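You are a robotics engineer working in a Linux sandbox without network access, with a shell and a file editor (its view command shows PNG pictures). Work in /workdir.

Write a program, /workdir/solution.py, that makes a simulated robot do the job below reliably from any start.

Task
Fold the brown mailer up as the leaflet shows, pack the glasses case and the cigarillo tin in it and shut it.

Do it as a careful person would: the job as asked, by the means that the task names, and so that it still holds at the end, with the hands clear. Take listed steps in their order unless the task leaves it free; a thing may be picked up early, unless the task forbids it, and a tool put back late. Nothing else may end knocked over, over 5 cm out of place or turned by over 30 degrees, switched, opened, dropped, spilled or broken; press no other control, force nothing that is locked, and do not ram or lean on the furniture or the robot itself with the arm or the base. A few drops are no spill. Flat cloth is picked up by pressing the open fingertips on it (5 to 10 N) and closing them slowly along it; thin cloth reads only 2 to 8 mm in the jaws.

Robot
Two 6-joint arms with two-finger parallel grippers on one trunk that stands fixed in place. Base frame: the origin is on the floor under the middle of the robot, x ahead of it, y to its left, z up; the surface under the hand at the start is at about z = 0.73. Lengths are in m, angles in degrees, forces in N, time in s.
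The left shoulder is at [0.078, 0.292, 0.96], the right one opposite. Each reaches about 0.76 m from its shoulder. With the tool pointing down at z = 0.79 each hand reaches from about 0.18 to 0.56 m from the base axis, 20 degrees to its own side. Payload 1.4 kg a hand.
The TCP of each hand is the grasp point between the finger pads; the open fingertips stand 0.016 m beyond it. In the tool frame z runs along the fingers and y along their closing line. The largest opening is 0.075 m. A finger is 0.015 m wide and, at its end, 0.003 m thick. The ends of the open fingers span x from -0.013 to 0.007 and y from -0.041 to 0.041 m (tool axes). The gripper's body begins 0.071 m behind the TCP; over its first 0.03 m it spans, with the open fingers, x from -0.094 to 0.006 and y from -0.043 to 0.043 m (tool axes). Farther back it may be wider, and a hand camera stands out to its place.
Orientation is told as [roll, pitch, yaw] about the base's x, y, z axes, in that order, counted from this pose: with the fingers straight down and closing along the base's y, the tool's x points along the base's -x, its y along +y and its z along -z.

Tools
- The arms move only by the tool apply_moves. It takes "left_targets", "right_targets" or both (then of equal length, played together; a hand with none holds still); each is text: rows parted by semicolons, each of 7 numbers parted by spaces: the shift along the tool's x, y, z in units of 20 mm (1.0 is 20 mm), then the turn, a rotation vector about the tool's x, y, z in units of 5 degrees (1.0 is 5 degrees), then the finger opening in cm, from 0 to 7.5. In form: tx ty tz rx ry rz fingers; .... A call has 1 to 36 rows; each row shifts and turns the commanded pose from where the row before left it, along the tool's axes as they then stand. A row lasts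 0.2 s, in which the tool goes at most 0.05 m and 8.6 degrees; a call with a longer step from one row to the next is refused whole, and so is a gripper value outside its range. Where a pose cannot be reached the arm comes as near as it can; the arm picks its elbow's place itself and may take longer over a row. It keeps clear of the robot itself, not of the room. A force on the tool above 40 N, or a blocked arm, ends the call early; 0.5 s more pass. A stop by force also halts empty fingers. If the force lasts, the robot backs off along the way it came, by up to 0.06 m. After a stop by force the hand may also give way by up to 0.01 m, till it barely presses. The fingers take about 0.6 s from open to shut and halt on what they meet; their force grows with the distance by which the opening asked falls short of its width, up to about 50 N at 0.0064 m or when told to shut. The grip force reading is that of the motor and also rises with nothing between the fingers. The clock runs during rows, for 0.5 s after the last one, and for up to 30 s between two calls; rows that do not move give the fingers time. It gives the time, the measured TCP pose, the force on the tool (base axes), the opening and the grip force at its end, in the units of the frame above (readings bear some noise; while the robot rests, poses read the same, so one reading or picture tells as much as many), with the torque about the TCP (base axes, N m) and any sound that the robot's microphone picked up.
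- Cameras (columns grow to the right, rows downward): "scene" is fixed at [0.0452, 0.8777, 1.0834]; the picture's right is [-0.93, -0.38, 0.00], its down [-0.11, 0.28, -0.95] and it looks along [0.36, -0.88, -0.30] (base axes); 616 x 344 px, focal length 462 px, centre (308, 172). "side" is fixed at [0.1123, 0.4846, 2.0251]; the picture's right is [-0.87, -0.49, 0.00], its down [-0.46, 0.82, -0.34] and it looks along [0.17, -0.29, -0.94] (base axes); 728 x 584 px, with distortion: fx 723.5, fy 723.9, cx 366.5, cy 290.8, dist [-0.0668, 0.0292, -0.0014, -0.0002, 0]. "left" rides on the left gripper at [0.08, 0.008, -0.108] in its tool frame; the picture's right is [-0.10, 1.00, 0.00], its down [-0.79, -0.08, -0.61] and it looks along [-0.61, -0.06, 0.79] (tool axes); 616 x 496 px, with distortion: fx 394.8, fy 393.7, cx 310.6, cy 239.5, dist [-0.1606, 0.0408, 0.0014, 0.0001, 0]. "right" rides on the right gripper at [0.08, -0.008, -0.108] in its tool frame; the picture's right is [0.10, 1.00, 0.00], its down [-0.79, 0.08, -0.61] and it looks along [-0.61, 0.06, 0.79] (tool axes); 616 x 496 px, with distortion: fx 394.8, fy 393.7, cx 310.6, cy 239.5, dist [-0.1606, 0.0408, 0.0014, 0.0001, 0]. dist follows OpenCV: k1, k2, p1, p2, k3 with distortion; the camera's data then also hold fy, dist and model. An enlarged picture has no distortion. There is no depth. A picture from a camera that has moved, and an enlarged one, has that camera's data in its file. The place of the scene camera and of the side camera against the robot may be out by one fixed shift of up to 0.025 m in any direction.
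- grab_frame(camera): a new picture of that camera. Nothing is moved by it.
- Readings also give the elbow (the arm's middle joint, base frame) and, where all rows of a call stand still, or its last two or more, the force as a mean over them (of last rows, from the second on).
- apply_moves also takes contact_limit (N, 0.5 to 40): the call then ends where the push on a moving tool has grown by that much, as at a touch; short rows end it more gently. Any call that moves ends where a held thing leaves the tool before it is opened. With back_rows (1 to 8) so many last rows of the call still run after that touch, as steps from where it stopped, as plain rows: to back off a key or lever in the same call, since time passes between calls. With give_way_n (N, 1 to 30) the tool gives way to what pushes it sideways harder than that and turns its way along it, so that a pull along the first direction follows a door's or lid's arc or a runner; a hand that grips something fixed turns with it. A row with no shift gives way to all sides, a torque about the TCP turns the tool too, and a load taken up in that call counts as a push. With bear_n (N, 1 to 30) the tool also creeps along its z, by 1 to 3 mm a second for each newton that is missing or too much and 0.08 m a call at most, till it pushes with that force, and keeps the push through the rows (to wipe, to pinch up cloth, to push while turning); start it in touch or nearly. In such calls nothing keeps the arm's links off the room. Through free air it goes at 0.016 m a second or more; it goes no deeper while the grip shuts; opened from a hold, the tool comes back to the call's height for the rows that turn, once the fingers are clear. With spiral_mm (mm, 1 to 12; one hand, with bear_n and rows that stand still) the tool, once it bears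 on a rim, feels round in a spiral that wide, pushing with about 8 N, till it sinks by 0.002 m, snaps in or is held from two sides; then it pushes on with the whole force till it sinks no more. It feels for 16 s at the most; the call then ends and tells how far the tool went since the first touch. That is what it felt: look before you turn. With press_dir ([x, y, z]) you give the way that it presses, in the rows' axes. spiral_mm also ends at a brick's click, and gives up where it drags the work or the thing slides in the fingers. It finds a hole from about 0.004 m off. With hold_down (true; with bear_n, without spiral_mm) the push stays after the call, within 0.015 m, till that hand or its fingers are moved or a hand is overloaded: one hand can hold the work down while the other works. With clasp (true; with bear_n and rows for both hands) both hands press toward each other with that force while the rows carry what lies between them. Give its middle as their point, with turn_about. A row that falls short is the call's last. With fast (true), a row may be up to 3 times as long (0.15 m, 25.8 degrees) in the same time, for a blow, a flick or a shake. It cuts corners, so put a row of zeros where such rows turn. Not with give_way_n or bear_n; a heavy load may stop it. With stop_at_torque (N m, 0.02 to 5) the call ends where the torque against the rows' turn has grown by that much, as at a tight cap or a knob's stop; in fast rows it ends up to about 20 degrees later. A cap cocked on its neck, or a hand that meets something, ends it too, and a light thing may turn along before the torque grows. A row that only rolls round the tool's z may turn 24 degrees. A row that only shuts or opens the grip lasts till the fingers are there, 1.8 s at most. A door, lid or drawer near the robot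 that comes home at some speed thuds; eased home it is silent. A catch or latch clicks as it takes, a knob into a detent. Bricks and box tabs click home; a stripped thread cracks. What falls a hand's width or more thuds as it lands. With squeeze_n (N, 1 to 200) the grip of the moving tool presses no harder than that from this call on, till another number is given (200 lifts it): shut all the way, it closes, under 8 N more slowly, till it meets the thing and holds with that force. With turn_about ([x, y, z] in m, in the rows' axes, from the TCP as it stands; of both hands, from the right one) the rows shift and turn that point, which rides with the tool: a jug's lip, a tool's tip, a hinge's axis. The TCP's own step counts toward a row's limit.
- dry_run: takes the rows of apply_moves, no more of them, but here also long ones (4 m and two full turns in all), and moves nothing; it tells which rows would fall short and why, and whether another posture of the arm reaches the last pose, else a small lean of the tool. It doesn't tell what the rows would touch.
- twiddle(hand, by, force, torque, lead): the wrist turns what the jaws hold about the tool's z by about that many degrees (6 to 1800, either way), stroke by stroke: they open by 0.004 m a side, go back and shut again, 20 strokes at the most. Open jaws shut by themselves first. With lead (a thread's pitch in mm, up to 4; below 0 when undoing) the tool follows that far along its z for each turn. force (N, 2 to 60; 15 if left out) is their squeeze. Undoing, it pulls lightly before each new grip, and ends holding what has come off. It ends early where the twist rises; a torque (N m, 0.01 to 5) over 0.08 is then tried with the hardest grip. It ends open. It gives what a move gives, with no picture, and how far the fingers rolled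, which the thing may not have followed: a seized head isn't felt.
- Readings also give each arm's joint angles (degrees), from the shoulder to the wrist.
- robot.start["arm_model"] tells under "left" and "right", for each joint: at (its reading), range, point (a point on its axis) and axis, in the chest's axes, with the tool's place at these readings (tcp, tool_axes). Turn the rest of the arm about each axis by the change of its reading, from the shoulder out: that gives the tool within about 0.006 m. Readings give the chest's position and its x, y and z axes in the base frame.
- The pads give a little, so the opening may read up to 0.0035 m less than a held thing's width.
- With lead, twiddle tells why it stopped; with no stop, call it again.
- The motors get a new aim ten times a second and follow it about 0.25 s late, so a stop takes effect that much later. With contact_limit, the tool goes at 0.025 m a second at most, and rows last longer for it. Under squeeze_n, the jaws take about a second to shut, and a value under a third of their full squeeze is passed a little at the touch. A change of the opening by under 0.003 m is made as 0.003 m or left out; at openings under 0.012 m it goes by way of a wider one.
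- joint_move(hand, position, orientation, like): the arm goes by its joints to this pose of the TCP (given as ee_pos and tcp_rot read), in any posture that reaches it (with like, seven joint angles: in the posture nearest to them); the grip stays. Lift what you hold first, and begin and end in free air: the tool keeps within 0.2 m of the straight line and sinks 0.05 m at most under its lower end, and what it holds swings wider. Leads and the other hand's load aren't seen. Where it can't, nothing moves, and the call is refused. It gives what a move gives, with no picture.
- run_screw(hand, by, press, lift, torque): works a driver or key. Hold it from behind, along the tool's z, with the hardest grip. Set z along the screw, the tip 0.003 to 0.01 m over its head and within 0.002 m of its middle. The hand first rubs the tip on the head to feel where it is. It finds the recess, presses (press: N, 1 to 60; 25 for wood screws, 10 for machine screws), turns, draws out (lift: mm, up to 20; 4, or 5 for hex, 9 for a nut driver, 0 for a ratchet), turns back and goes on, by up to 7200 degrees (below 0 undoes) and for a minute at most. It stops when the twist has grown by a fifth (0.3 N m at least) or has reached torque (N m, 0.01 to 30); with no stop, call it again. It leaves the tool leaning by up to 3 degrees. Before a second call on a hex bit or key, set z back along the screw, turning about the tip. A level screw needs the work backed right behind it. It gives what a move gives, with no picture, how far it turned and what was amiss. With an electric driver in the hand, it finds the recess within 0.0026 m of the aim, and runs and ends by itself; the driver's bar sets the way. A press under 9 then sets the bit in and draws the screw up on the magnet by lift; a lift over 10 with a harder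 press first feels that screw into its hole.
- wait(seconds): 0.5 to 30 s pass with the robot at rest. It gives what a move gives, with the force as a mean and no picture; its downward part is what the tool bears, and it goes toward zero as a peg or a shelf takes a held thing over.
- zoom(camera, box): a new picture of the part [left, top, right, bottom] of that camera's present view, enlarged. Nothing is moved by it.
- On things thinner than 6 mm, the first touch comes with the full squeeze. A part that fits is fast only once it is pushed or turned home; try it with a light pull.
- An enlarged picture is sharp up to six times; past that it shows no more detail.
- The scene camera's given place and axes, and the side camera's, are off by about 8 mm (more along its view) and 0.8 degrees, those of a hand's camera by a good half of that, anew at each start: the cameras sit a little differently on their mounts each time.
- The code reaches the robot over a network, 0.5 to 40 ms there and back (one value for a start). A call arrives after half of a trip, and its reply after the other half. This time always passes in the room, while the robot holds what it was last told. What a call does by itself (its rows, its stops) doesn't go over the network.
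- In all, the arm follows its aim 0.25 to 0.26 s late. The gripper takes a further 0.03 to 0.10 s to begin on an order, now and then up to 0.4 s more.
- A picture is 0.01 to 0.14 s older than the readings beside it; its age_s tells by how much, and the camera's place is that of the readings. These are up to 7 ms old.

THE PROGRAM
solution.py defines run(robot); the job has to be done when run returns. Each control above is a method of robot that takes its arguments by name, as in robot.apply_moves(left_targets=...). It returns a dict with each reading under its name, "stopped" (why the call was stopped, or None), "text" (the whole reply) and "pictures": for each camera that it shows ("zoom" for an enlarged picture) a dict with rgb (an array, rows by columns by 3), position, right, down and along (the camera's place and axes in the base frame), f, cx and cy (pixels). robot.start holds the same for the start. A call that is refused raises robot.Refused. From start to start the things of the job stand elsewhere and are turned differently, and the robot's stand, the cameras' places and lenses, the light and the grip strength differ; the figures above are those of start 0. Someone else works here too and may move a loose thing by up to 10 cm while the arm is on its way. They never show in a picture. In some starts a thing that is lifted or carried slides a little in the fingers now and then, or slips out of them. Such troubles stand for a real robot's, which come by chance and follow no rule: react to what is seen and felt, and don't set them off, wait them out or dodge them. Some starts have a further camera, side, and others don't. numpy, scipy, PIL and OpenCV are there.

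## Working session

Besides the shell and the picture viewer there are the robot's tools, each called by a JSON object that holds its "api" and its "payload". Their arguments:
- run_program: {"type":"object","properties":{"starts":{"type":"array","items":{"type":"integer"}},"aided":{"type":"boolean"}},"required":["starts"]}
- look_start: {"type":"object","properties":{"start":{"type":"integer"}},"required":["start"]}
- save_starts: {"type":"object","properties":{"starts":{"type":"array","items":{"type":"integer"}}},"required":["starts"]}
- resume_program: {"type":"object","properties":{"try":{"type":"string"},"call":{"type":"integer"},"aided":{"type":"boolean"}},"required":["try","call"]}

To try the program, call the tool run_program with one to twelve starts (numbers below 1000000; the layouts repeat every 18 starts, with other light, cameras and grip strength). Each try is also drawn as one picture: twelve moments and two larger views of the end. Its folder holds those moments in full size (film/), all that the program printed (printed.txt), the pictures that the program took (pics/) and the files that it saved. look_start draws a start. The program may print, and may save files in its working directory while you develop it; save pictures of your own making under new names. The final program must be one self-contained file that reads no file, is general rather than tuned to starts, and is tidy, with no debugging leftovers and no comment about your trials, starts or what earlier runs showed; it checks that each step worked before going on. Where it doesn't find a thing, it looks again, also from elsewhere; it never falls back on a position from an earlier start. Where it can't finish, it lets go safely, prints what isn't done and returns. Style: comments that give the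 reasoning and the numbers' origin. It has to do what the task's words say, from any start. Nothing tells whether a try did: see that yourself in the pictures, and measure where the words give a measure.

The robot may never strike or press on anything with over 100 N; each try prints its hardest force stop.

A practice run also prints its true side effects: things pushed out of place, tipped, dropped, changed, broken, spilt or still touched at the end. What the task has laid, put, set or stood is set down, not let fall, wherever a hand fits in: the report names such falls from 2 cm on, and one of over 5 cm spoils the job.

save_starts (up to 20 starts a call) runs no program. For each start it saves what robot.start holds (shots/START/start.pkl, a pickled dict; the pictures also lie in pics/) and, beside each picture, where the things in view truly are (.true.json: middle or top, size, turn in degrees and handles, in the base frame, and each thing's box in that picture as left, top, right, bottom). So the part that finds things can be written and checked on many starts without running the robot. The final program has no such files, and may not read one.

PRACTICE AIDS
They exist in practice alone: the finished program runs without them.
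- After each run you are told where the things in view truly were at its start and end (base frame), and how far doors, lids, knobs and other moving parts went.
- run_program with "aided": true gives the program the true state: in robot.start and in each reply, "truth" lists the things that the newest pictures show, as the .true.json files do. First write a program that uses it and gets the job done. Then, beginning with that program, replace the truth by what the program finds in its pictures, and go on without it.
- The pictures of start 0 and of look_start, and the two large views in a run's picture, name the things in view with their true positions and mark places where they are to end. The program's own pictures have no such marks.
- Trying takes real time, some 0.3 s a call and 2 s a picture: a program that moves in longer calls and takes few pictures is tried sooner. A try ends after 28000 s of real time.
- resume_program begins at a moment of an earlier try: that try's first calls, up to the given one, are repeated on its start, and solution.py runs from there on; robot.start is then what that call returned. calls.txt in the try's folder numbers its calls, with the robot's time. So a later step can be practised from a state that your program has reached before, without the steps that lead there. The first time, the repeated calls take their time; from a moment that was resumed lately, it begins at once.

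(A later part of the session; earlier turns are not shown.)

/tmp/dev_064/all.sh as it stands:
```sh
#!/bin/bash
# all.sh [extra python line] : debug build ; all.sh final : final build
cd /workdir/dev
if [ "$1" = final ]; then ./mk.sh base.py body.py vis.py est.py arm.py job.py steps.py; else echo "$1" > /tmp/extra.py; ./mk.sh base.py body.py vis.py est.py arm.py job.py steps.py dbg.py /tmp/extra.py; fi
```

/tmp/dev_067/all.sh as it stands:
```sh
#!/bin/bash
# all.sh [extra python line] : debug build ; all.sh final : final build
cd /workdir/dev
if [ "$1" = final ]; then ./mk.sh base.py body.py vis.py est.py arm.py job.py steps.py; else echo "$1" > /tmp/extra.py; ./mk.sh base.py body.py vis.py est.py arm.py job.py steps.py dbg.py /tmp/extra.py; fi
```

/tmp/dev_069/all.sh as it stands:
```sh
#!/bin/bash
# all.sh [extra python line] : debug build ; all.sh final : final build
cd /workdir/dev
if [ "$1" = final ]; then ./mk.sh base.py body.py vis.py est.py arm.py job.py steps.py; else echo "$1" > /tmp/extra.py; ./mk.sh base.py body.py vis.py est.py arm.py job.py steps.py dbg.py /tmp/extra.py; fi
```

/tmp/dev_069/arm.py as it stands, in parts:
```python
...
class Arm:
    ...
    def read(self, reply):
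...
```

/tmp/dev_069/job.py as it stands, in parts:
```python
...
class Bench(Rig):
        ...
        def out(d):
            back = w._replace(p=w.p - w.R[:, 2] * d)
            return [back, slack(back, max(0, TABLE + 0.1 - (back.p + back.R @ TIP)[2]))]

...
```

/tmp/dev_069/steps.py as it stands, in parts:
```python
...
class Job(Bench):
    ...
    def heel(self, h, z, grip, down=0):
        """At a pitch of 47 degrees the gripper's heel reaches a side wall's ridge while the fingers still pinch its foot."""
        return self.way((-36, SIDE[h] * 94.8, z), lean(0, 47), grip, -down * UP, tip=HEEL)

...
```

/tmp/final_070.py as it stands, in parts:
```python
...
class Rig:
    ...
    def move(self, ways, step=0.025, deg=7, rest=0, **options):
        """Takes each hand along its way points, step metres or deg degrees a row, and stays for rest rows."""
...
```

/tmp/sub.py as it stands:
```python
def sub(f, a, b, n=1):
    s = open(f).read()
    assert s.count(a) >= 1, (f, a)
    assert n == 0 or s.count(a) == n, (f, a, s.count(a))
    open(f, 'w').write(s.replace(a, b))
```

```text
truly, at the end (base frame, m): brown mailer middle [0.379, 0.187, 0.731], turned -88.0 degrees; glasses case middle [0.384, 0.188, 0.743], turned -88.0 degrees; brown mailer inside top [0.383, 0.187, 0.733], turned -88.0 degrees; cigarillo tin middle [0.383, 0.186, 0.763], turned -88.0 degrees; brown mailer left wall top middle [0.376, 0.282, 0.8], turned to 89.9 degrees (shut 90.0, open 0.0); brown mailer left front ear middle [0.343, 0.28, 0.764], turned to 89.5 degrees (shut 90.0, open 0.0); brown mailer left outer wall middle [0.376, 0.285, 0.766], turned to 89.6 degrees (shut 90.0, open 0.0); brown mailer left inner wall middle [0.376, 0.278, 0.766], turned to 89.5 degrees (shut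 90.0, open 0.0); brown mailer left lid wing middle [0.378, 0.27, 0.772], turned to 98.1 degrees (shut 90.0, open 0.0); brown mailer left back ear middle [0.408, 0.283, 0.764], turned to 89.5 degrees (shut 90.0, open 0.0); brown mailer lid middle [0.38, 0.187, 0.797], turned to 91.3 degrees (shut 90.0, open 0.0); brown mailer front wall middle [0.32, 0.184, 0.765], turned to 89.4 degrees (shut 90.0, open 0.0); brown mailer tuck flap middle [0.323, 0.185, 0.764], turned to 88.3 degrees (shut 90.0, open 0.0); brown mailer back wall middle [0.438, 0.189, 0.766], turned to 90.9 degrees (shut 90.0, open 0.0); grey parts board middle [0.54, -0.267, 0.734], turned 145.0 degrees; brown mailer right wall top middle [0.383, 0.091, 0.8], turned to 89.6 degrees (shut 90.0, open 0.0)
truly, parts that move: brown mailer right front ear turns from 90 (shut) to 0 (open) degrees: -0 at the start, -27.9 to 153.1 on the way, 89.5 at the end; brown mailer left inner wall turns from 90 (shut) to 0 (open) degrees: -0 at the start, -0 to 105.9 on the way, 89.5 at the end; brown mailer left wall top turns from 90 (shut) to 0 (open) degrees: -0 at the start, -0 to 97.9 on the way, 89.9 at the end; brown mailer right inner wall turns from 90 (shut) to 0 (open) degrees: 0 at the start, 0 to 108.4 on the way, 89.8 at the end; brown mailer right wall top turns from 90 (shut) to 0 (open) degrees: 0 at the start, 0 to 98.9 on the way, 89.6 at the end; brown mailer right outer wall turns from 90 (shut) to 0 (open) degrees: -0 at the start, -0 to 90.4 on the way, 89.6 at the end; brown mailer front wall turns from 90 (shut) to 0 (open) degrees: 0 at the start, 0 to 147.2 on the way, 89.4 at the end; brown mailer left back ear turns from 90 (shut) to 0 (open) degrees: 0 at the start, 0 to 157.1 on the way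, 89.5 at the end

start 206: the program ran to its end; ended at 774 s after 488 calls; force stops 0; side effects: none; picture: runs/070_start206/film.png
truly, at the start (base frame, m): brown mailer middle [0.428, 0.015, 0.731], turned -116.0 degrees; glasses case middle [0.537, -0.331, 0.748], turned 76.0 degrees; brown mailer inside top [0.431, 0.013, 0.733], turned -116.0 degrees; cigarillo tin middle [0.452, -0.31, 0.747], turned 76.0 degrees; brown mailer right inner wall middle [0.337, -0.171, 0.731], turned to 0.0 degrees (shut 90.0, open 0.0); brown mailer right wall top middle [0.353, -0.138, 0.731], turned to 0.0 degrees (shut 90.0, open 0.0); brown mailer right outer wall middle [0.369, -0.104, 0.731], turned to -0.0 degrees (shut 90.0, open 0.0); brown mailer right back ear middle [0.457, -0.135, 0.731], turned to 0.0 degrees (shut 90.0, open 0.0); grey parts board middle [0.496, -0.321, 0.734], turned 76.0 degrees; brown mailer right front ear middle [0.292, -0.054, 0.731], turned to -0.0 degrees (shut 90.0, open 0.0); brown mailer right lid wing middle [0.544, -0.167, 0.731], turned to 0.0 degrees (shut 90.0, open 0.0); brown mailer back wall middle [0.511, -0.026, 0.731], turned to -0.0 degrees (shut 90.0, open 0.0); brown mailer left front ear middle [0.399, 0.164, 0.731], turned to -0.0 degrees (shut 90.0, open 0.0); brown mailer lid middle [0.593, -0.066, 0.731], turned to -0.0 degrees (shut 90.0, open 0.0); brown mailer front wall middle [0.344, 0.055, 0.731], turned to 0.0 degrees (shut 90.0, open 0.0); brown mailer left inner wall middle [0.518, 0.2, 0.731], turned to 0.0 degrees (shut 90.0, open 0.0)
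truly, at the end (base frame, m): brown mailer middle [0.371, 0.167, 0.731], turned -94.0 degrees; glasses case middle [0.377, 0.168, 0.743], turned 87.0 degrees; brown mailer inside top [0.375, 0.167, 0.733], turned -94.0 degrees; cigarillo tin middle [0.372, 0.17, 0.763], turned 87.0 degrees; brown mailer left wall top middle [0.377, 0.262, 0.8], turned to 89.0 degrees (shut 90.0, open 0.0); brown mailer left front ear middle [0.344, 0.264, 0.764], turned to 89.5 degrees (shut 90.0, open 0.0); brown mailer left outer wall middle [0.377, 0.265, 0.766], turned to 89.6 degrees (shut 90.0, open 0.0); brown mailer left inner wall middle [0.377, 0.258, 0.766], turned to 90.4 degrees (shut 90.0, open 0.0); brown mailer left lid wing middle [0.378, 0.25, 0.772], turned to 98.0 degrees (shut 90.0, open 0.0); brown mailer left back ear middle [0.409, 0.26, 0.764], turned to 89.5 degrees (shut 90.0, open 0.0); brown mailer lid middle [0.371, 0.167, 0.797], turned to 91.5 degrees (shut 90.0, open 0.0); grey parts board middle [0.496, -0.321, 0.734], turned 76.0 degrees; brown mailer front wall middle [0.311, 0.171, 0.765], turned to 89.4 degrees (shut 90.0, open 0.0); brown mailer tuck flap middle [0.314, 0.171, 0.764], turned to 88.2 degrees (shut 90.0, open 0.0); brown mailer back wall middle [0.429, 0.163, 0.766], turned to 90.8 degrees (shut 90.0, open 0.0); brown mailer right wall top middle [0.364, 0.072, 0.8], turned to 87.9 degrees (shut 90.0, open 0.0)
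truly, parts that move: brown mailer right inner wall turns from 90 (shut) to 0 (open) degrees: 0 at the start, 0 to 110.4 on the way, 91.5 at the end; brown mailer right wall top turns from 90 (shut) to 0 (open) degrees: 0 at the start, 0 to 98.9 on the way, 87.9 at the end; brown mailer right outer wall turns from 90 (shut) to 0 (open) degrees: -0 at the start, -0.1 to 90.4 on the way, 89.6 at the end; brown mailer right back ear turns from 90 (shut) to 0 (open) degrees: 0 at the start, 0 to 156.6 on the way, 89.5 at the end; brown mailer right front ear turns from 90 (shut) to 0 (open) degrees: -0 at the start, -30.1 to 152.7 on the way, 89.5 at the end; brown mailer right lid wing turns from 90 (shut) to 0 (open) degrees: 0 at the start, 0 to 172 on the way, 97.6 at the end; brown mailer back wall turns from 90 (shut) to 0 (open) degrees: -0 at the start, -0.6 to 90.8 on the way, 90.8 at the end; brown mailer left front ear turns from 90 (shut) to 0 (open) degrees: -0 at the start, -24.9 to 152.7 on the way, 89.5 at the end

start 208: the program ran to its end; ended at 771 s after 499 calls; force stops 0; side effects: none; picture: runs/070_start208/film.png
truly, at the start (base frame, m): brown mailer middle [0.325, 0.233, 0.731], turned -101.0 degrees; glasses case middle [0.433, -0.188, 0.748], turned -106.0 degrees; brown mailer inside top [0.329, 0.232, 0.733], turned -101.0 degrees; cigarillo tin middle [0.518, -0.212, 0.747], turned -106.0 degrees; brown mailer front wall middle [0.234, 0.251, 0.731], turned to 0.0 degrees (shut 90.0, open 0.0); brown mailer back wall middle [0.416, 0.215, 0.731], turned to -0.0 degrees (shut 90.0, open 0.0); brown mailer right outer wall middle [0.299, 0.103, 0.731], turned to -0.0 degrees (shut 90.0, open 0.0); brown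 mailer left outer wall middle [0.351, 0.363, 0.731], turned to -0.0 degrees (shut 90.0, open 0.0); brown mailer right front ear middle [0.211, 0.132, 0.731], turned to -0.0 degrees (shut 90.0, open 0.0); brown mailer right back ear middle [0.391, 0.096, 0.731], turned to 0.0 degrees (shut 90.0, open 0.0); brown mailer left front ear middle [0.258, 0.37, 0.731], turned to -0.0 degrees (shut 90.0, open 0.0); brown mailer left back ear middle [0.438, 0.334, 0.731], turned to 0.0 degrees (shut 90.0, open 0.0); brown mailer right wall top middle [0.292, 0.066, 0.731], turned to 0.0 degrees (shut 90.0, open 0.0); brown mailer left wall top middle [0.358, 0.4, 0.731], turned to 0.0 degrees (shut 90.0, open 0.0); brown mailer lid middle [0.506, 0.197, 0.731], turned to -0.0 degrees (shut 90.0, open 0.0); brown mailer right inner wall middle [0.285, 0.03, 0.731], turned to 0.0 degrees (shut 90.0, open 0.0)
truly, at the end (base frame, m): brown mailer middle [0.381, 0.163, 0.731], turned -88.0 degrees; glasses case middle [0.391, 0.164, 0.743], turned -88.0 degrees; brown mailer inside top [0.385, 0.163, 0.733], turned -88.0 degrees; cigarillo tin middle [0.397, 0.163, 0.763], turned -90.0 degrees; brown mailer left wall top middle [0.378, 0.258, 0.8], turned to 89.0 degrees (shut 90.0, open 0.0); brown mailer left front ear middle [0.345, 0.257, 0.764], turned to 89.5 degrees (shut 90.0, open 0.0); brown mailer left outer wall middle [0.378, 0.262, 0.766], turned to 89.6 degrees (shut 90.0, open 0.0); brown mailer left inner wall middle [0.378, 0.255, 0.766], turned to 90.4 degrees (shut 90.0, open 0.0); brown mailer left lid wing middle [0.38, 0.247, 0.772], turned to 98.3 degrees (shut 90.0, open 0.0); brown mailer left back ear middle [0.41, 0.259, 0.764], turned to 89.5 degrees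 (shut 90.0, open 0.0); grey parts board middle [0.474, -0.2, 0.734], turned -106.0 degrees; brown mailer lid middle [0.381, 0.163, 0.797], turned to 91.4 degrees (shut 90.0, open 0.0); brown mailer front wall middle [0.321, 0.162, 0.765], turned to 89.4 degrees (shut 90.0, open 0.0); brown mailer tuck flap middle [0.325, 0.162, 0.764], turned to 88.2 degrees (shut 90.0, open 0.0); brown mailer back wall middle [0.439, 0.165, 0.766], turned to 90.8 degrees (shut 90.0, open 0.0); brown mailer right wall top middle [0.384, 0.068, 0.8], turned to 90.2 degrees (shut 90.0, open 0.0)
truly, parts that move: brown mailer front wall turns from 90 (shut) to 0 (open) degrees: 0 at the start, 0 to 145.8 on the way, 89.4 at the end; brown mailer back wall turns from 90 (shut) to 0 (open) degrees: -0 at the start, -0 to 90.8 on the way, 90.8 at the end; brown mailer right outer wall turns from 90 (shut) to 0 (open) degrees: -0 at the start, -0 to 90.4 on the way, 89.6 at the end; brown mailer left outer wall turns from 90 (shut) to 0 (open) degrees: -0 at the start, -0 to 90 on the way, 89.6 at the end; brown mailer right front ear turns from 90 (shut) to 0 (open) degrees: -0 at the start, -25.7 to 152.8 on the way, 89.5 at the end; brown mailer right back ear turns from 90 (shut) to 0 (open) degrees: 0 at the start, 0 to 154.8 on the way, 89.5 at the end; brown mailer left front ear turns from 90 (shut) to 0 (open) degrees: -0 at the start, -20.5 to 152.5 on the way, 89.5 at the end; brown mailer left back ear turns from 90 (shut) to 0 (open) degrees: 0 at the start, 0 to 155.7 on the way, 89.5 at the end

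start 209: the program ran to its end; ended at 979 s after 619 calls; force stops 0; side effects: none; picture: runs/070_start209/film.png
truly, at the start (base frame, m): brown mailer middle [0.306, 0.027, 0.731], turned -104.0 degrees; glasses case middle [0.404, -0.417, 0.748], turned -29.0 degrees; brown mailer inside top [0.31, 0.026, 0.733], turned -104.0 degrees; cigarillo tin middle [0.446, -0.34, 0.747], turned -29.0 degrees; brown mailer front wall middle [0.216, 0.049, 0.731], turned to 0.0 degrees (shut 90.0, open 0.0); brown mailer right outer wall middle [0.275, -0.102, 0.731], turned to -0.0 degrees (shut 90.0, open 0.0); brown mailer back wall middle [0.397, 0.005, 0.731], turned to -0.0 degrees (shut 90.0, open 0.0); brown mailer right front ear middle [0.189, -0.069, 0.731], turned to -0.0 degrees (shut 90.0, open 0.0); brown mailer right back ear middle [0.367, -0.113, 0.731], turned to 0.0 degrees (shut 90.0, open 0.0); brown mailer right wall top middle [0.266, -0.138, 0.731], turned to 0.0 degrees (shut 90.0, open 0.0); brown mailer left outer wall middle [0.338, 0.156, 0.731], turned to -0.0 degrees (shut 90.0, open 0.0); brown mailer left front ear middle [0.246, 0.166, 0.731], turned to -0.0 degrees (shut 90.0, open 0.0); brown mailer left back ear middle [0.424, 0.123, 0.731], turned to 0.0 degrees (shut 90.0, open 0.0); brown mailer right inner wall middle [0.258, -0.174, 0.731], turned to 0.0 degrees (shut 90.0, open 0.0); brown mailer left wall top middle [0.347, 0.192, 0.731], turned to 0.0 degrees (shut 90.0, open 0.0); brown mailer lid middle [0.486, -0.017, 0.731], turned to -0.0 degrees (shut 90.0, open 0.0)
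truly, at the end (base frame, m): brown mailer middle [0.374, 0.17, 0.731], turned -91.0 degrees; glasses case middle [0.379, 0.175, 0.743], turned 89.0 degrees; brown mailer inside top [0.378, 0.17, 0.733], turned -91.0 degrees; cigarillo tin middle [0.377, 0.174, 0.763], turned 89.0 degrees; brown mailer left wall top middle [0.376, 0.266, 0.8], turned to 78.6 degrees (shut 90.0, open 0.0); brown mailer left front ear middle [0.343, 0.266, 0.764], turned to 89.5 degrees (shut 90.0, open 0.0); brown mailer left outer wall middle [0.376, 0.269, 0.766], turned to 89.7 degrees (shut 90.0, open 0.0); brown mailer left inner wall middle [0.376, 0.262, 0.767], turned to 100.7 degrees (shut 90.0, open 0.0); brown mailer left lid wing middle [0.377, 0.254, 0.772], turned to 98.1 degrees (shut 90.0, open 0.0); brown mailer left back ear middle [0.408, 0.265, 0.764], turned to 89.5 degrees (shut 90.0, open 0.0); grey parts board middle [0.424, -0.38, 0.734], turned -29.0 degrees; brown mailer lid middle [0.374, 0.17, 0.797], turned to 91.5 degrees (shut 90.0, open 0.0); brown mailer front wall middle [0.314, 0.172, 0.765], turned to 89.4 degrees (shut 90.0, open 0.0); brown mailer tuck flap middle [0.317, 0.172, 0.764], turned to 88.2 degrees (shut 90.0, open 0.0); brown mailer back wall middle [0.432, 0.169, 0.766], turned to 90.8 degrees (shut 90.0, open 0.0); brown mailer right wall top middle [0.372, 0.075, 0.8], turned to 80.0 degrees (shut 90.0, open 0.0)
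truly, parts that move: brown mailer front wall turns from 90 (shut) to 0 (open) degrees: 0 at the start, 0 to 147.2 on the way, 89.4 at the end; brown mailer right outer wall turns from 90 (shut) to 0 (open) degrees: -0 at the start, -0.1 to 90.3 on the way, 89.7 at the end; brown mailer back wall turns from 90 (shut) to 0 (open) degrees: -0 at the start, -0.6 to 90.8 on the way, 90.8 at the end; brown mailer right front ear turns from 90 (shut) to 0 (open) degrees: -0 at the start, -28.1 to 153.9 on the way, 89.5 at the end; brown mailer right back ear turns from 90 (shut) to 0 (open) degrees: 0 at the start, 0 to 155.5 on the way, 89.5 at the end; brown mailer right wall top turns from 90 (shut) to 0 (open) degrees: 0 at the start, 0 to 89.6 on the way, 80 at the end; brown mailer left outer wall turns from 90 (shut) to 0 (open) degrees: -0 at the start, -0 to 90.4 on the way, 89.7 at the end; brown mailer left front ear turns from 90 (shut) to 0 (open) degrees: -0 at the start, -26.2 to 152.9 on the way, 89.5 at the end
```

```bash
cd /workdir; for d in runs/070_*; do echo "$d: [$(cat $d/printed.txt)] $(ls $d/film | wc -l)"; done; ls runs/070_start209 runs/070_start209/film; grep -n "def heel" -B2 -A62 dev/steps.py
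```

```text
runs/070_start190: [] 12
runs/070_start192: [] 12
runs/070_start194: [] 12
runs/070_start195: [] 12
runs/070_start196: [] 12
runs/070_start198: [] 12
runs/070_start199: [] 12
runs/070_start200: [] 12
runs/070_start203: [] 12
runs/070_start206: [] 12
runs/070_start208: [] 12
runs/070_start209: [] 12
runs/070_start209:
calls.txt
film
film.png
pics
printed.txt
solution.py

runs/070_start209/film:
00_0s.png
01_38s.png
02_65s.png
03_110s.png
04_179s.png
05_226s.png
06_319s.png
07_397s.png
08_556s.png
09_777s.png
10_864s.png
11_979s.png
241-        self.look(3, back=0.37 * end)
242-
243:    def heel(self, h, z, grip, down=0):
244-        """At a pitch of 47 degrees the gripper's heel reaches a side wall's ridge while the fingers still pinch its foot."""
245-        return self.way((-36, SIDE[h] * 94.8, z), lean(0, 47), grip, -down * UP, tip=HEEL)
246-
247-    def press_home(self, h):
248-        """Pinches a rolled wall, which brings its tabs over their slots, and presses on its ridge, harder by steps.
249-
250-        Tells whether the wall was there to be pinched."""
251-        arm = self.arm[h]
252-        for z, squeeze in ((83, 35), (81, 50), (78, 50), (84, 50), (80, 50)):  # the tabs may drag on the floor: then lower and harder
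253-            self.move({h: [self.heel(h, z, 1.6), self.heel(h, z + 4, 0)]}, rest=5, squeeze_n=squeeze)
254-            if arm.opening < 0.004:
255-                return False
256-            if arm.opening > 0.0105:  # two walls and an ear are 9 mm
257-                continue
258-            for level, down in ((77, 0), (75, 1), (73, 3), (73, 8), (73, 13), (73, 18)):
259-                self.move({h: [self.heel(h, level, 0, down)]}, 0.005, rest=1, squeeze_n=5)  # a light pinch keeps the tabs in line
260-                if arm.felt > (21 if 'click' in self.heard else 29):  # well under the robot's stop at 40 N
261-                    break
262-            home = 'click' in self.heard  # tabs that click only as the hand lets go are pressed once more
263-            self.move({h: [self.heel(h, 78, 0)]}, 0.005, rest=1)
264-            self.move({h: [self.heel(h, 78, 1.6)]}, rest=1)
265-            if home:
266-                break
267-        return True
268-
269-    def roll(self, h):
270-        """Rolls a side wall over its two ears with the corner in the open jaws, pinches it, and presses its tabs home."""
271-        s, n = SIDE[h], LETTER[h]
272-        e, outer, hook = s * V, self.angle('outer' + n), self.angle('top' + n, 'inner' + n)
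273-        pinched = outer + hook > 240
274-
275-        def at(u, pitch, v, z, tilt, grip, inward, down):
276-            return self.way((u, s * v, z), lean(0, pitch, -s * tilt), grip, -e * inward - UP * down, s)
277-
278-        def swing(o):
279-            """The inner finger leads the hook over the ears, the outer one brings the wall up behind it."""
280-            ways, low = [], min(outer, 60)
281-            for a in np.linspace(low - 10, 82, 14):
282-                k, r, need = [np.interp(a, (low, low + 17, 82), x) for x in ((hook, hook + 8, max(70, hook + 8)), (22, 22, 28), (0.3, 2, 2.7))]
283-                along, t = rise(e, a + k)
284-                p = self.inner_hinge(h, 0, a, 10) + UP * 1.5 + along * r - t * 1.5
285-                span = np.clip(p[2] - 30, 0, 42)
286-                ways.append(at(*o, p @ e + span, p[2] - span, 45, span / 7, -need * t @ e, -need * t[2]))
287-            return ways
288-
289-        def close(o):
290-            keys = [(*o, 47, 45, 6, 2.5, 2), (*o, 48, 30, 5.4, 3, 2.5), (*o, 47, 15, 4.8, 3, 3),
291-                    (22, 44, 43, 5, 4, 2.5, 4), (26, 47, 36, 0, 3.2, 2, 4), (26, 47, 30, 0, 2.4, 1, 2)]
292-            return [at(u, pitch, 99.7, *k) for u, pitch, *k in via(keys, 16)]
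293-
294-        def outside(o):
295-            """Well clear of the hook, whose end overhangs the place where the fingers start."""
296-            return slack(self.heel(h, 170, 3)) if pinched else self.nudged(swing(o)[0], e * 25 + UP * 30)
297-
298-        def plan(o):
299-            return [outside(o)] + few(swing(o), 3) * (not pinched) + few(close(o), 3) + [self.heel(h, 70, 0, 14)]
300-
301-        options = [(15, 40), (20, 46), (5, 32)]
302-        if self.rolled:  # the pinch jolts the holding hand, whose reading must stay under the robot's stop
303-            o = self.pair(h, options, plan, [(-10, -s * 30), (-10, -s * 50), (10, -s * 40)], LID, press=9)
304-        else:  # the other hand holds the back wall
305-            o = self.best(h, options, plan, off=LID)
```

View /workdir/runs/070_start209/film.png

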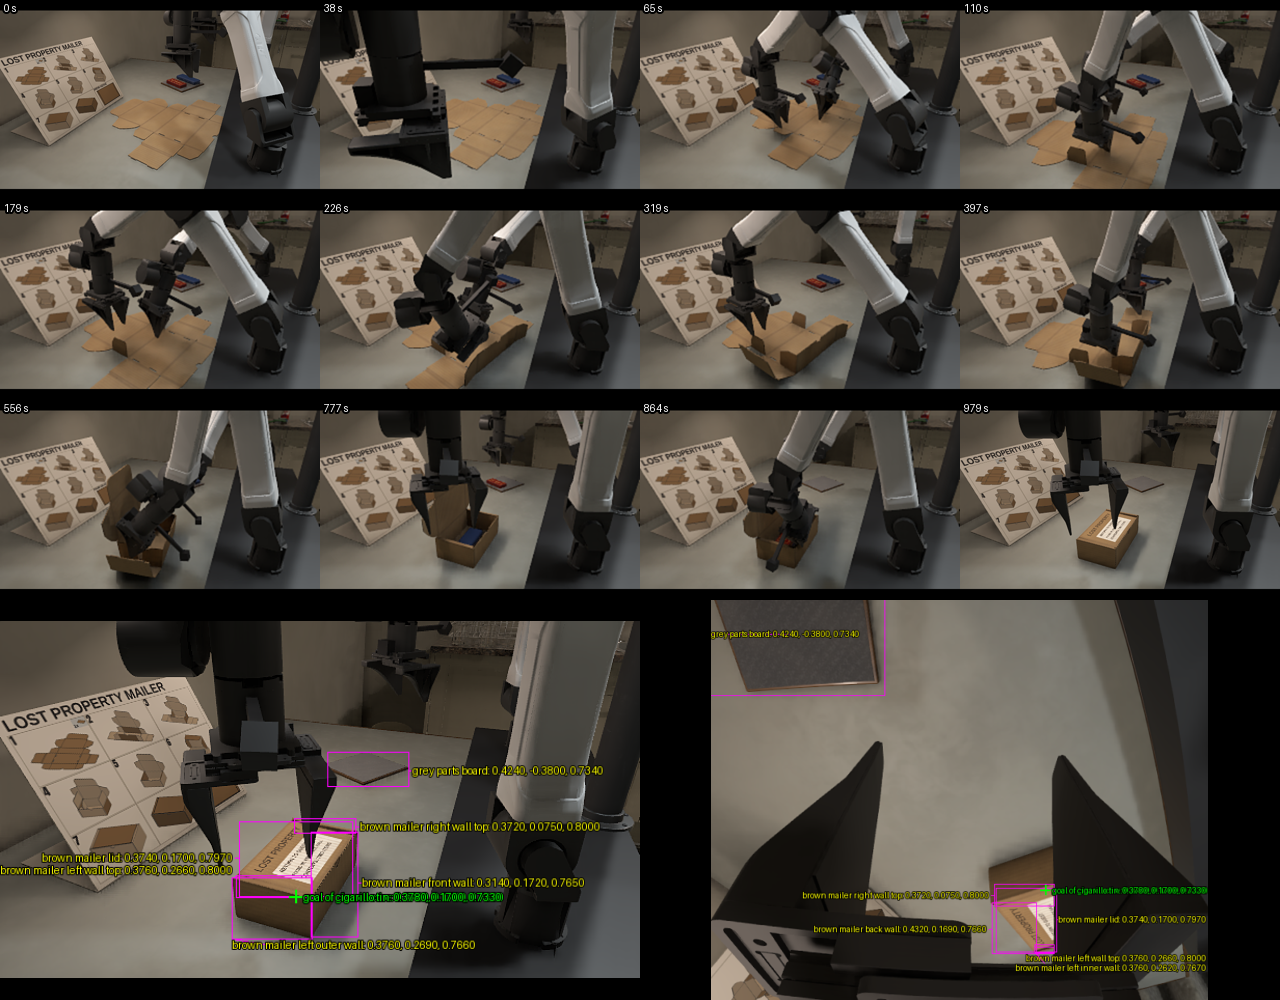

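```bash
cd /workdir && python3 - <<'E'
import re,glob
for d in sorted(glob.glob('runs/06[79]_*')):
    L=open(d+'/log.txt').read().splitlines()
    cur={}; out=[]; seq=[]
    for l in L:
        for k,v in re.findall(r'\b(top[LR])=(-?\d+)',l): cur[k]=int(v)
        if 'SOUND' in l and 'click' in l: seq.append('*')
        m=re.search(r'press_home:(\d+).*\| ([lr]) \[.*?\] e\[(.*?)\] g(\d+) F\[(.*?)\]',l)
        if m:
            n='top'+m.group(2).upper(); seq.append('%s/%s'%(cur.get(n),m.group(5).split()[-1]))
        elif seq and l.startswith('--'):
            out.append(' '.join(seq)); seq=[]
    print(d[5:],cur); [print('    ',o) for o in out]
E
awk '$2>390 && $2<720' runs/070_start209/calls.txt | grep -v grab_frame | awk '{printf "%s:%s ", $1,$2}' | fold -w 200
```

```text
067_start110 {'topL': 89, 'topR': 90}
     70/-2 73/8 76/9 * 80/10 80/16 86/20 91/25 91/0 91/-1
     74/2 69/4 * 81/7 81/9 82/19 86/19 89/24 89/0 89/-2
067_start111 {'topL': 80, 'topR': 83}
     70/-1 70/6 70/8 70/12 70/17 70/24 70/26 70/-1 70/0 71/0 71/6 71/8 72/10 * 80/16 83/21 83/0 83/-2
     74/1 77/17 77/20 79/23 79/24 * 80/29 80/0 80/0
067_start113 {'topL': 88, 'topR': 89}
     71/0 71/9 71/10 71/13 71/17 72/23 72/26 72/2 77/-1 78/0 78/5 78/7 79/10 * 81/15 84/19 90/24 90/-1 90/-2
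     74/2 * 82/15 88/20 88/2 88/3
067_start115 {'topL': 82, 'topR': 90}
     71/-2 71/9 71/10 71/13 71/18 72/23 72/28 72/1 77/0 78/0 78/6 78/9 79/10 * 80/14 82/19 91/25 91/-1 90/-1
     80/4 70/3 * 81/7 82/19 82/3 82/-1
067_start116 {'topL': 90, 'topR': 89}
     46/0 46/0 46/0 46/0 46/0 46/0 46/0 46/-2 46/0 46/1 84/-1 70/-1 79/6 * 80/7 80/10 80/13 85/19 89/23 89/-2 89/-1
     75/-3 77/17 77/18 78/18 78/25 79/26 * 79/-1 79/-1 80/-7 80/11 80/14 90/19 90/-2 90/-2
067_start117 {'topL': 89, 'topR': 86}
     77/0 78/8 80/8 * 80/12 82/16 86/21 86/-1 86/-2
     91/5 74/3 * 84/17 89/20 89/10 89/1
067_start118 {'topL': 90, 'topR': 89}
     69/-1 72/7 * 80/7 80/8 80/14 85/20 90/26 90/-1 90/-2
     73/1 * 81/16 89/20 90/3 90/0
067_start119 {'topL': 85, 'topR': 86}
     70/-2 70/9 70/10 70/14 71/18 71/23 72/27 72/2 74/0 75/-1 75/7 75/8 * 80/12 80/16 86/22 86/2 86/0
     69/-1 71/18 71/18 71/22 71/24 71/25 71/25 72/3 75/0 77/0 * 80/10 80/14 85/20 85/4 85/0
067_start124 {'topL': 90, 'topR': 87}
     72/-2 78/7 * 80/8 80/8 80/14 84/20 87/22 87/-1 87/-1
     79/-1 * 81/11 87/16 90/22 90/2 90/0
067_start125 {'topL': 88, 'topR': 88}
     74/-2 78/8 * 80/10 80/7 80/14 83/18 87/25 87/-1 87/-2
     72/4 73/0 * 80/9 80/10 80/18 84/18 88/24 88/0 88/-2
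067_start126 {'topL': 88, 'topR': 84}
     71/1 71/-1 72/7 76/9 * 80/9 80/15 84/21 84/0 84/-1
     86/2 74/2 * 81/8 81/14 88/19 88/-2 88/-2
067_start127 {'topL': 33}
069_start130 {'topL': 89, 'topR': 94}
     76/-2 79/6 * 79/8 79/10 79/16 91/20 91/26 91/-1 91/-2
     76/2 70/4 * 81/11 81/15 88/21 89/0 89/1
069_start132 {'topL': 83, 'topR': 90}
     86/1 84/2 78/2 72/-4 72/9 72/11 72/14 72/19 72/23 * 91/24 91/-1 90/-2
     86/5 74/4 * 81/12 83/19 83/5 83/1
069_start140 {'topL': 90, 'topR': 80}
     77/-4 77/7 77/8 77/11 77/15 78/19 79/25 79/0 * 80/-1 80/0 80/5 80/6 80/9 80/15 80/20 80/1 80/-1
     76/0 * 80/12 80/16 90/23 90/1 90/-1
069_start145 {'topL': 89, 'topR': 89}
     68/-2 73/8 76/8 * 80/8 80/13 84/17 89/24 90/-2 89/-2
     81/3 71/4 * 81/6 81/9 85/17 89/20 89/-2 89/-2
069_start171 {'topL': 88, 'topR': 89}
     74/-2 74/9 74/10 74/12 74/16 74/22 75/27 75/1 79/-1 79/0 79/6 79/7 * 80/10 80/15 84/19 89/25 90/-1 90/-1
     86/4 70/4 * 81/8 81/12 86/19 88/21 88/-2 88/-2
069_start172 {'topL': 90, 'topR': 91}
     86/1 70/-2 70/8 70/10 70/13 71/18 71/24 73/28 73/2 78/-1 80/0 80/7 80/9 * 80/12 81/16 90/20 90/27 90/1 88/-2
     73/0 * 90/23 90/17 90/5
069_start173 {'topL': 89, 'topR': 89}
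     70/-1 76/8 80/10 * 80/13 80/16 85/20 89/25 90/0 90/-1
     90/5 70/5 * 81/8 81/8 81/13 81/16 85/18 89/19 89/-2 89/-2
069_start175 {'topL': 89, 'topR': 83}
     75/-1 77/6 78/9 * 80/12 80/16 83/21 83/-1 83/-1
     74/3 * 81/10 83/16 89/21 89/-1 89/-1
069_start177 {'topL': 88, 'topR': 85}
     70/0 70/9 70/11 70/14 70/18 70/21 70/27 70/3 75/0 76/-2 76/7 76/9 * 80/10 80/15 81/19 84/24 85/-1 85/-2
     73/2 * 82/14 88/19 88/6 88/0
069_start178 {'topL': 82, 'topR': 90}
     77/0 77/9 77/10 77/13 77/18 77/22 78/25 78/2 78/-1 79/0 79/6 79/8 * 79/11 79/15 84/20 90/24 90/0 90/1
     73/0 76/17 76/20 76/27 76/2 78/-1 79/0 * 79/11 82/18 82/24 82/2 82/1
069_start179 {'topL': 88, 'topR': 89}
     84/1 74/0 77/8 79/9 * 80/10 80/14 86/19 90/24 90/-1 90/-1
     81/2 71/2 * 81/7 82/16 87/24 88/2 88/0
069_start183 {'topL': 86, 'topR': 89}
     73/-2 75/7 76/8 * 80/11 80/16 88/21 89/1 89/0
     84/4 71/0 * 81/9 81/18 86/25 86/2 86/0
242:390.4 243:392.5 246:392.6 247:394.9 248:395.9 249:397.0 250:404.9 251:408.2 252:412.0 255:412.1 256:416.7 257:421.4 258:425.7 261:425.8 262:429.4 263:433.3 266:433.4 267:435.1 268:436.4 269:439.4 
270:441.9 273:442.0 274:444.7 275:446.0 276:448.6 277:450.1 278:452.9 281:453.0 282:456.9 283:459.2 286:459.4 287:462.5 288:463.9 289:466.2 290:467.7 291:470.5 294:470.6 295:476.1 296:478.6 299:478.7 
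300:482.1 301:483.4 302:485.9 303:487.5 304:490.2 307:490.4 308:495.9 309:496.8 312:496.9 313:500.3 316:500.4 317:503.8 318:505.1 319:509.7 320:510.6 323:510.7 324:515.0 325:520.2 328:520.3 329:528.2 
330:530.1 331:531.5 332:532.4 333:533.3 334:534.6 335:535.7 336:536.8 337:539.0 338:540.1 339:542.1 340:543.2 341:544.1 342:545.0 343:546.7 344:547.8 345:549.0 346:551.1 347:552.2 348:554.2 349:555.3 
350:556.2 351:557.2 352:558.3 353:559.5 354:560.6 355:562.7 356:563.9 357:565.8 358:567.1 359:568.1 360:569.0 361:570.1 362:571.3 363:572.4 364:574.5 365:575.7 366:577.6 367:578.8 368:579.7 369:580.6 
370:581.8 371:582.9 372:584.0 373:586.2 374:587.1 375:588.4 376:590.4 379:590.5 380:606.3 383:606.4 384:609.1 385:611.0 386:612.4 387:613.3 388:614.2 389:615.4 390:616.5 391:617.6 392:619.8 393:620.9 
394:622.9 395:624.0 396:624.9 397:625.9 398:627.5 399:628.6 400:629.8 401:631.9 402:633.0 403:634.4 404:636.3 407:636.4 408:638.7 409:640.2 412:640.3 413:647.2 414:652.5 417:652.6 418:654.3 419:655.6 
420:657.1 421:658.5 422:659.8 425:659.9 426:663.9 427:668.7 430:668.8 431:672.0 432:676.8 435:676.9 436:685.0 437:687.0 438:688.3 439:689.8 440:690.7 441:691.9 442:693.0 443:694.9 444:696.6 445:697.5 
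446:698.4 447:699.6 448:700.7 449:701.9 450:704.0 451:705.1 452:707.1 453:708.2 454:709.1 455:710.1 456:711.2 457:712.5 458:713.5 459:714.8 460:716.8 463:716.9 
```

```bash
cd /workdir/dev && python3 - <<'E'
exec(open('/tmp/sub.py').read())
sub('steps.py', """            for level, down in ((77, 0), (75, 1), (73, 3), (73, 8), (73, 13), (73, 18)):
                self.move({h: [self.heel(h, level, 0, down)]}, 0.005, rest=1, squeeze_n=5)  # a light pinch keeps the tabs in line
                if arm.felt > (21 if 'click' in self.heard else 29):  # well under the robot's stop at 40 N
                    break
            home = 'click' in self.heard  # tabs that click only as the hand lets go are pressed once more
""", """            for level, down in ((77, 0), (75, 1), (73, 3), (73, 7), (73, 11), (73, 15), (73, 19), (73, 23)):
                home = 'click' in self.heard  # they click 1 mm short of home, so a late click calls for one more round
                self.move({h: [self.heel(h, level, 0, down)]}, 0.005, rest=1, squeeze_n=5)  # a light pinch keeps the tabs in line
                if arm.felt > 26:  # enough to seat them, and well under the robot's stop at 40 N
                    break
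""")
E
grep -n "felt" *.py | head; ./all.sh 'FIX=False'
```

```text
arm.py:81:        self.opening, self.felt = reply[h + '_opening'], np.linalg.norm(reply[h + '_ft_force'])
steps.py:43:        high = np.clip(self.arm[h].short()[2], -0.002, 0.005)  # the fingertip has felt where the table is
steps.py:261:                if arm.felt > 26:  # enough to seat them, and well under the robot's stop at 40 N
```

{"api": "run_program", "payload": {"starts": [209,194,111,140,178,115,211,214,217,219,220,225], "aided": true}}

```text
start 209: the program ran to its end; ended at 826 s after 514 calls; force stops 0; side effects: none; picture: runs/071_start209/film.png
truly, at the start (base frame, m): brown mailer middle [0.306, 0.027, 0.731], turned -104.0 degrees; glasses case middle [0.404, -0.417, 0.748], turned -29.0 degrees; brown mailer inside top [0.31, 0.026, 0.733], turned -104.0 degrees; cigarillo tin middle [0.446, -0.34, 0.747], turned -29.0 degrees; brown mailer front wall middle [0.216, 0.049, 0.731], turned to 0.0 degrees (shut 90.0, open 0.0); brown mailer right outer wall middle [0.275, -0.102, 0.731], turned to -0.0 degrees (shut 90.0, open 0.0); brown mailer back wall middle [0.397, 0.005, 0.731], turned to -0.0 degrees (shut 90.0, open 0.0); brown mailer right front ear middle [0.189, -0.069, 0.731], turned to -0.0 degrees (shut 90.0, open 0.0); brown mailer right back ear middle [0.367, -0.113, 0.731], turned to 0.0 degrees (shut 90.0, open 0.0); brown mailer right wall top middle [0.266, -0.138, 0.731], turned to 0.0 degrees (shut 90.0, open 0.0); brown mailer left outer wall middle [0.338, 0.156, 0.731], turned to -0.0 degrees (shut 90.0, open 0.0); brown mailer left front ear middle [0.246, 0.166, 0.731], turned to -0.0 degrees (shut 90.0, open 0.0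); brown mailer left back ear middle [0.424, 0.123, 0.731], turned to 0.0 degrees (shut 90.0, open 0.0); brown mailer right inner wall middle [0.258, -0.174, 0.731], turned to 0.0 degrees (shut 90.0, open 0.0); brown mailer left wall top middle [0.347, 0.192, 0.731], turned to 0.0 degrees (shut 90.0, open 0.0); brown mailer lid middle [0.486, -0.017, 0.731], turned to -0.0 degrees (shut 90.0, open 0.0)
truly, at the end (base frame, m): brown mailer middle [0.37, 0.173, 0.731], turned -85.0 degrees; glasses case middle [0.375, 0.179, 0.743], turned 96.0 degrees; brown mailer inside top [0.374, 0.174, 0.733], turned -85.0 degrees; cigarillo tin middle [0.372, 0.178, 0.763], turned 97.0 degrees; brown mailer left wall top middle [0.361, 0.268, 0.8], turned to 89.0 degrees (shut 90.0, open 0.0); brown mailer left front ear middle [0.329, 0.265, 0.764], turned to 89.5 degrees (shut 90.0, open 0.0); brown mailer left outer wall middle [0.361, 0.271, 0.766], turned to 89.6 degrees (shut 90.0, open 0.0); brown mailer left inner wall middle [0.362, 0.264, 0.766], turned to 90.4 degrees (shut 90.0, open 0.0); brown mailer left lid wing middle [0.364, 0.257, 0.772], turned to 97.5 degrees (shut 90.0, open 0.0); brown mailer left back ear middle [0.393, 0.271, 0.764], turned to 89.5 degrees (shut 90.0, open 0.0); grey parts board middle [0.424, -0.38, 0.734], turned -29.0 degrees; brown mailer lid middle [0.371, 0.173, 0.797], turned to 91.5 degrees (shut 90.0, open 0.0); brown mailer front wall middle [0.311, 0.168, 0.765], turned to 89.4 degrees (shut 90.0, open 0.0); brown mailer tuck flap middle [0.314, 0.168, 0.764], turned to 88.1 degrees (shut 90.0, open 0.0); brown mailer back wall middle [0.428, 0.179, 0.766], turned to 90.8 degrees (shut 90.0, open 0.0); brown mailer right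 wall top middle [0.379, 0.078, 0.8], turned to 89.6 degrees (shut 90.0, open 0.0)
truly, parts that move: brown mailer front wall turns from 90 (shut) to 0 (open) degrees: 0 at the start, 0 to 147.1 on the way, 89.4 at the end; brown mailer right outer wall turns from 90 (shut) to 0 (open) degrees: -0 at the start, -0.1 to 90.3 on the way, 89.6 at the end; brown mailer back wall turns from 90 (shut) to 0 (open) degrees: -0 at the start, -0.4 to 90.8 on the way, 90.8 at the end; brown mailer right front ear turns from 90 (shut) to 0 (open) degrees: -0 at the start, -27.9 to 153.5 on the way, 89.5 at the end; brown mailer right back ear turns from 90 (shut) to 0 (open) degrees: 0 at the start, 0 to 152.3 on the way, 89.5 at the end; brown mailer right wall top turns from 90 (shut) to 0 (open) degrees: 0 at the start, 0 to 91.8 on the way, 89.6 at the end; brown mailer left outer wall turns from 90 (shut) to 0 (open) degrees: -0 at the start, -0 to 90 on the way, 89.6 at the end; brown mailer left front ear turns from 90 (shut) to 0 (open) degrees: -0 at the start, -25.8 to 152.8 on the way, 89.5 at the end
END 826 s

start 194: the program ran to its end; ended at 788 s after 512 calls; force stops 0; side effects: none; picture: runs/071_start194/film.png
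truly, at the start (base frame, m): brown mailer middle [0.443, 0.123, 0.731], turned -68.0 degrees; glasses case middle [0.541, -0.22, 0.748], turned 153.0 degrees; brown mailer inside top [0.447, 0.125, 0.733], turned -68.0 degrees; cigarillo tin middle [0.501, -0.298, 0.747], turned 153.0 degrees; brown mailer front wall middle [0.357, 0.088, 0.731], turned to 0.0 degrees (shut 90.0, open 0.0); brown mailer left front ear middle [0.313, 0.201, 0.731], turned to -0.0 degrees (shut 90.0, open 0.0); brown mailer left outer wall middle [0.393, 0.246, 0.731], turned to -0.0 degrees (shut 90.0, open 0.0); brown mailer left wall top middle [0.379, 0.281, 0.731], turned to 0.0 degrees (shut 90.0, open 0.0); brown mailer back wall middle [0.529, 0.158, 0.731], turned to -0.0 degrees (shut 90.0, open 0.0); brown mailer right front ear middle [0.404, -0.024, 0.731], turned to -0.0 degrees (shut 90.0, open 0.0); brown mailer left back ear middle [0.482, 0.27, 0.731], turned to 0.0 degrees (shut 90.0, open 0.0); brown mailer left inner wall middle [0.365, 0.315, 0.731], turned to 0.0 degrees (shut 90.0, open 0.0); brown mailer right outer wall middle [0.493, 0.0, 0.731], turned to -0.0 degrees (shut 90.0, open 0.0); brown mailer right wall top middle [0.507, -0.034, 0.731], turned to 0.0 degrees (shut 90.0, open 0.0); brown mailer right back ear middle [0.573, 0.045, 0.731], turned to 0.0 degrees (shut 90.0, open 0.0); brown mailer lid middle [0.614, 0.192, 0.731], turned to -0.0 degrees (shut 90.0, open 0.0)
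truly, at the end (base frame, m): brown mailer middle [0.381, 0.161, 0.731], turned -87.0 degrees; glasses case middle [0.388, 0.163, 0.743], turned -87.0 degrees; cigarillo tin middle [0.388, 0.158, 0.763], turned -86.0 degrees; brown mailer left wall top middle [0.375, 0.256, 0.8], turned to 89.3 degrees (shut 90.0, open 0.0); brown mailer left front ear middle [0.342, 0.254, 0.764], turned to 89.5 degrees (shut 90.0, open 0.0); brown mailer left outer wall middle [0.375, 0.259, 0.766], turned to 89.6 degrees (shut 90.0, open 0.0); brown mailer left inner wall middle [0.375, 0.252, 0.766], turned to 90.1 degrees (shut 90.0, open 0.0); brown mailer left lid wing middle [0.377, 0.244, 0.772], turned to 97.7 degrees (shut 90.0, open 0.0); brown mailer left back ear middle [0.407, 0.258, 0.764], turned to 89.5 degrees (shut 90.0, open 0.0); brown mailer lid middle [0.381, 0.161, 0.797], turned to 91.5 degrees (shut 90.0, open 0.0); grey parts board middle [0.521, -0.258, 0.734], turned 153.0 degrees; brown mailer front wall middle [0.321, 0.157, 0.765], turned to 89.4 degrees (shut 90.0, open 0.0); brown mailer tuck flap middle [0.324, 0.158, 0.764], turned to 88.2 degrees (shut 90.0, open 0.0); brown mailer back wall middle [0.439, 0.164, 0.766], turned to 90.8 degrees (shut 90.0, open 0.0); brown mailer right wall top middle [0.386, 0.066, 0.8], turned to 89.1 degrees (shut 90.0, open 0.0); brown mailer right front ear middle [0.353, 0.064, 0.764], turned to 89.5 degrees (shut 90.0, open 0.0)
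truly, parts that move: brown mailer front wall turns from 90 (shut) to 0 (open) degrees: 0 at the start, 0 to 146.8 on the way, 89.4 at the end; brown mailer left front ear turns from 90 (shut) to 0 (open) degrees: -0 at the start, -22.8 to 152.1 on the way, 89.5 at the end; brown mailer left outer wall turns from 90 (shut) to 0 (open) degrees: -0 at the start, -0 to 89.8 on the way, 89.6 at the end; brown mailer left wall top turns from 90 (shut) to 0 (open) degrees: 0 at the start, 0 to 98.6 on the way, 89.3 at the end; brown mailer back wall turns from 90 (shut) to 0 (open) degrees: -0 at the start, -0.4 to 92.3 on the way, 90.8 at the end; brown mailer right front ear turns from 90 (shut) to 0 (open) degrees: -0 at the start, -27.9 to 153.6 on the way, 89.5 at the end; brown mailer left back ear turns from 90 (shut) to 0 (open) degrees: 0 at the start, 0 to 155.9 on the way, 89.5 at the end; brown mailer left inner wall turns from 90 (shut) to 0 (open) degrees: 0 at the start, -1.4 to 106.2 on the way, 90.1 at the end
253.0 #170 TROUBLE the panel did not come up
END 788 s

start 111: the program ran to its end; ended at 765 s after 488 calls; force stops 0; side effects: none; picture: runs/071_start111/film.png
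truly, at the start (base frame, m): brown mailer middle [0.435, 0.188, 0.731], turned -98.0 degrees; glasses case middle [0.507, -0.205, 0.748], turned 166.0 degrees; brown mailer inside top [0.439, 0.188, 0.733], turned -98.0 degrees; cigarillo tin middle [0.485, -0.29, 0.747], turned 166.0 degrees; brown mailer left inner wall middle [0.465, 0.393, 0.731], turned to 0.0 degrees (shut 90.0, open 0.0); brown mailer left front ear middle [0.362, 0.322, 0.731], turned to -0.0 degrees (shut 90.0, open 0.0); brown mailer left wall top middle [0.46, 0.356, 0.731], turned to 0.0 degrees (shut 90.0, open 0.0); brown mailer left outer wall middle [0.454, 0.319, 0.731], turned to -0.0 degrees (shut 90.0, open 0.0); brown mailer left back ear middle [0.543, 0.295, 0.731], turned to 0.0 degrees (shut 90.0, open 0.0); grey parts board middle [0.496, -0.247, 0.734], turned 166.0 degrees; brown mailer front wall middle [0.343, 0.202, 0.731], turned to 0.0 degrees (shut 90.0, open 0.0)
truly, at the end (base frame, m): brown mailer middle [0.387, 0.169, 0.731], turned -83.0 degrees; glasses case middle [0.394, 0.172, 0.743], turned -82.0 degrees; brown mailer inside top [0.391, 0.17, 0.733], turned -83.0 degrees; cigarillo tin middle [0.393, 0.177, 0.763], turned -81.0 degrees; brown mailer left wall top middle [0.376, 0.264, 0.8], turned to 89.6 degrees (shut 90.0, open 0.0); brown mailer left front ear middle [0.343, 0.26, 0.764], turned to 89.5 degrees (shut 90.0, open 0.0); brown mailer left outer wall middle [0.375, 0.267, 0.766], turned to 89.6 degrees (shut 90.0, open 0.0); brown mailer left inner wall middle [0.376, 0.26, 0.766], turned to 89.7 degrees (shut 90.0, open 0.0); brown mailer left lid wing middle [0.378, 0.253, 0.772], turned to 97.5 degrees (shut 90.0, open 0.0);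 brown mailer left back ear middle [0.407, 0.268, 0.764], turned to 89.5 degrees (shut 90.0, open 0.0); grey parts board middle [0.496, -0.247, 0.734], turned 166.0 degrees; brown mailer lid middle [0.388, 0.17, 0.797], turned to 91.5 degrees (shut 90.0, open 0.0); brown mailer front wall middle [0.329, 0.162, 0.765], turned to 89.4 degrees (shut 90.0, open 0.0); brown mailer tuck flap middle [0.332, 0.162, 0.764], turned to 88.2 degrees (shut 90.0, open 0.0); brown mailer back wall middle [0.445, 0.177, 0.766], turned to 90.8 degrees (shut 90.0, open 0.0); brown mailer right wall top middle [0.399, 0.075, 0.8], turned to 89.3 degrees (shut 90.0, open 0.0)
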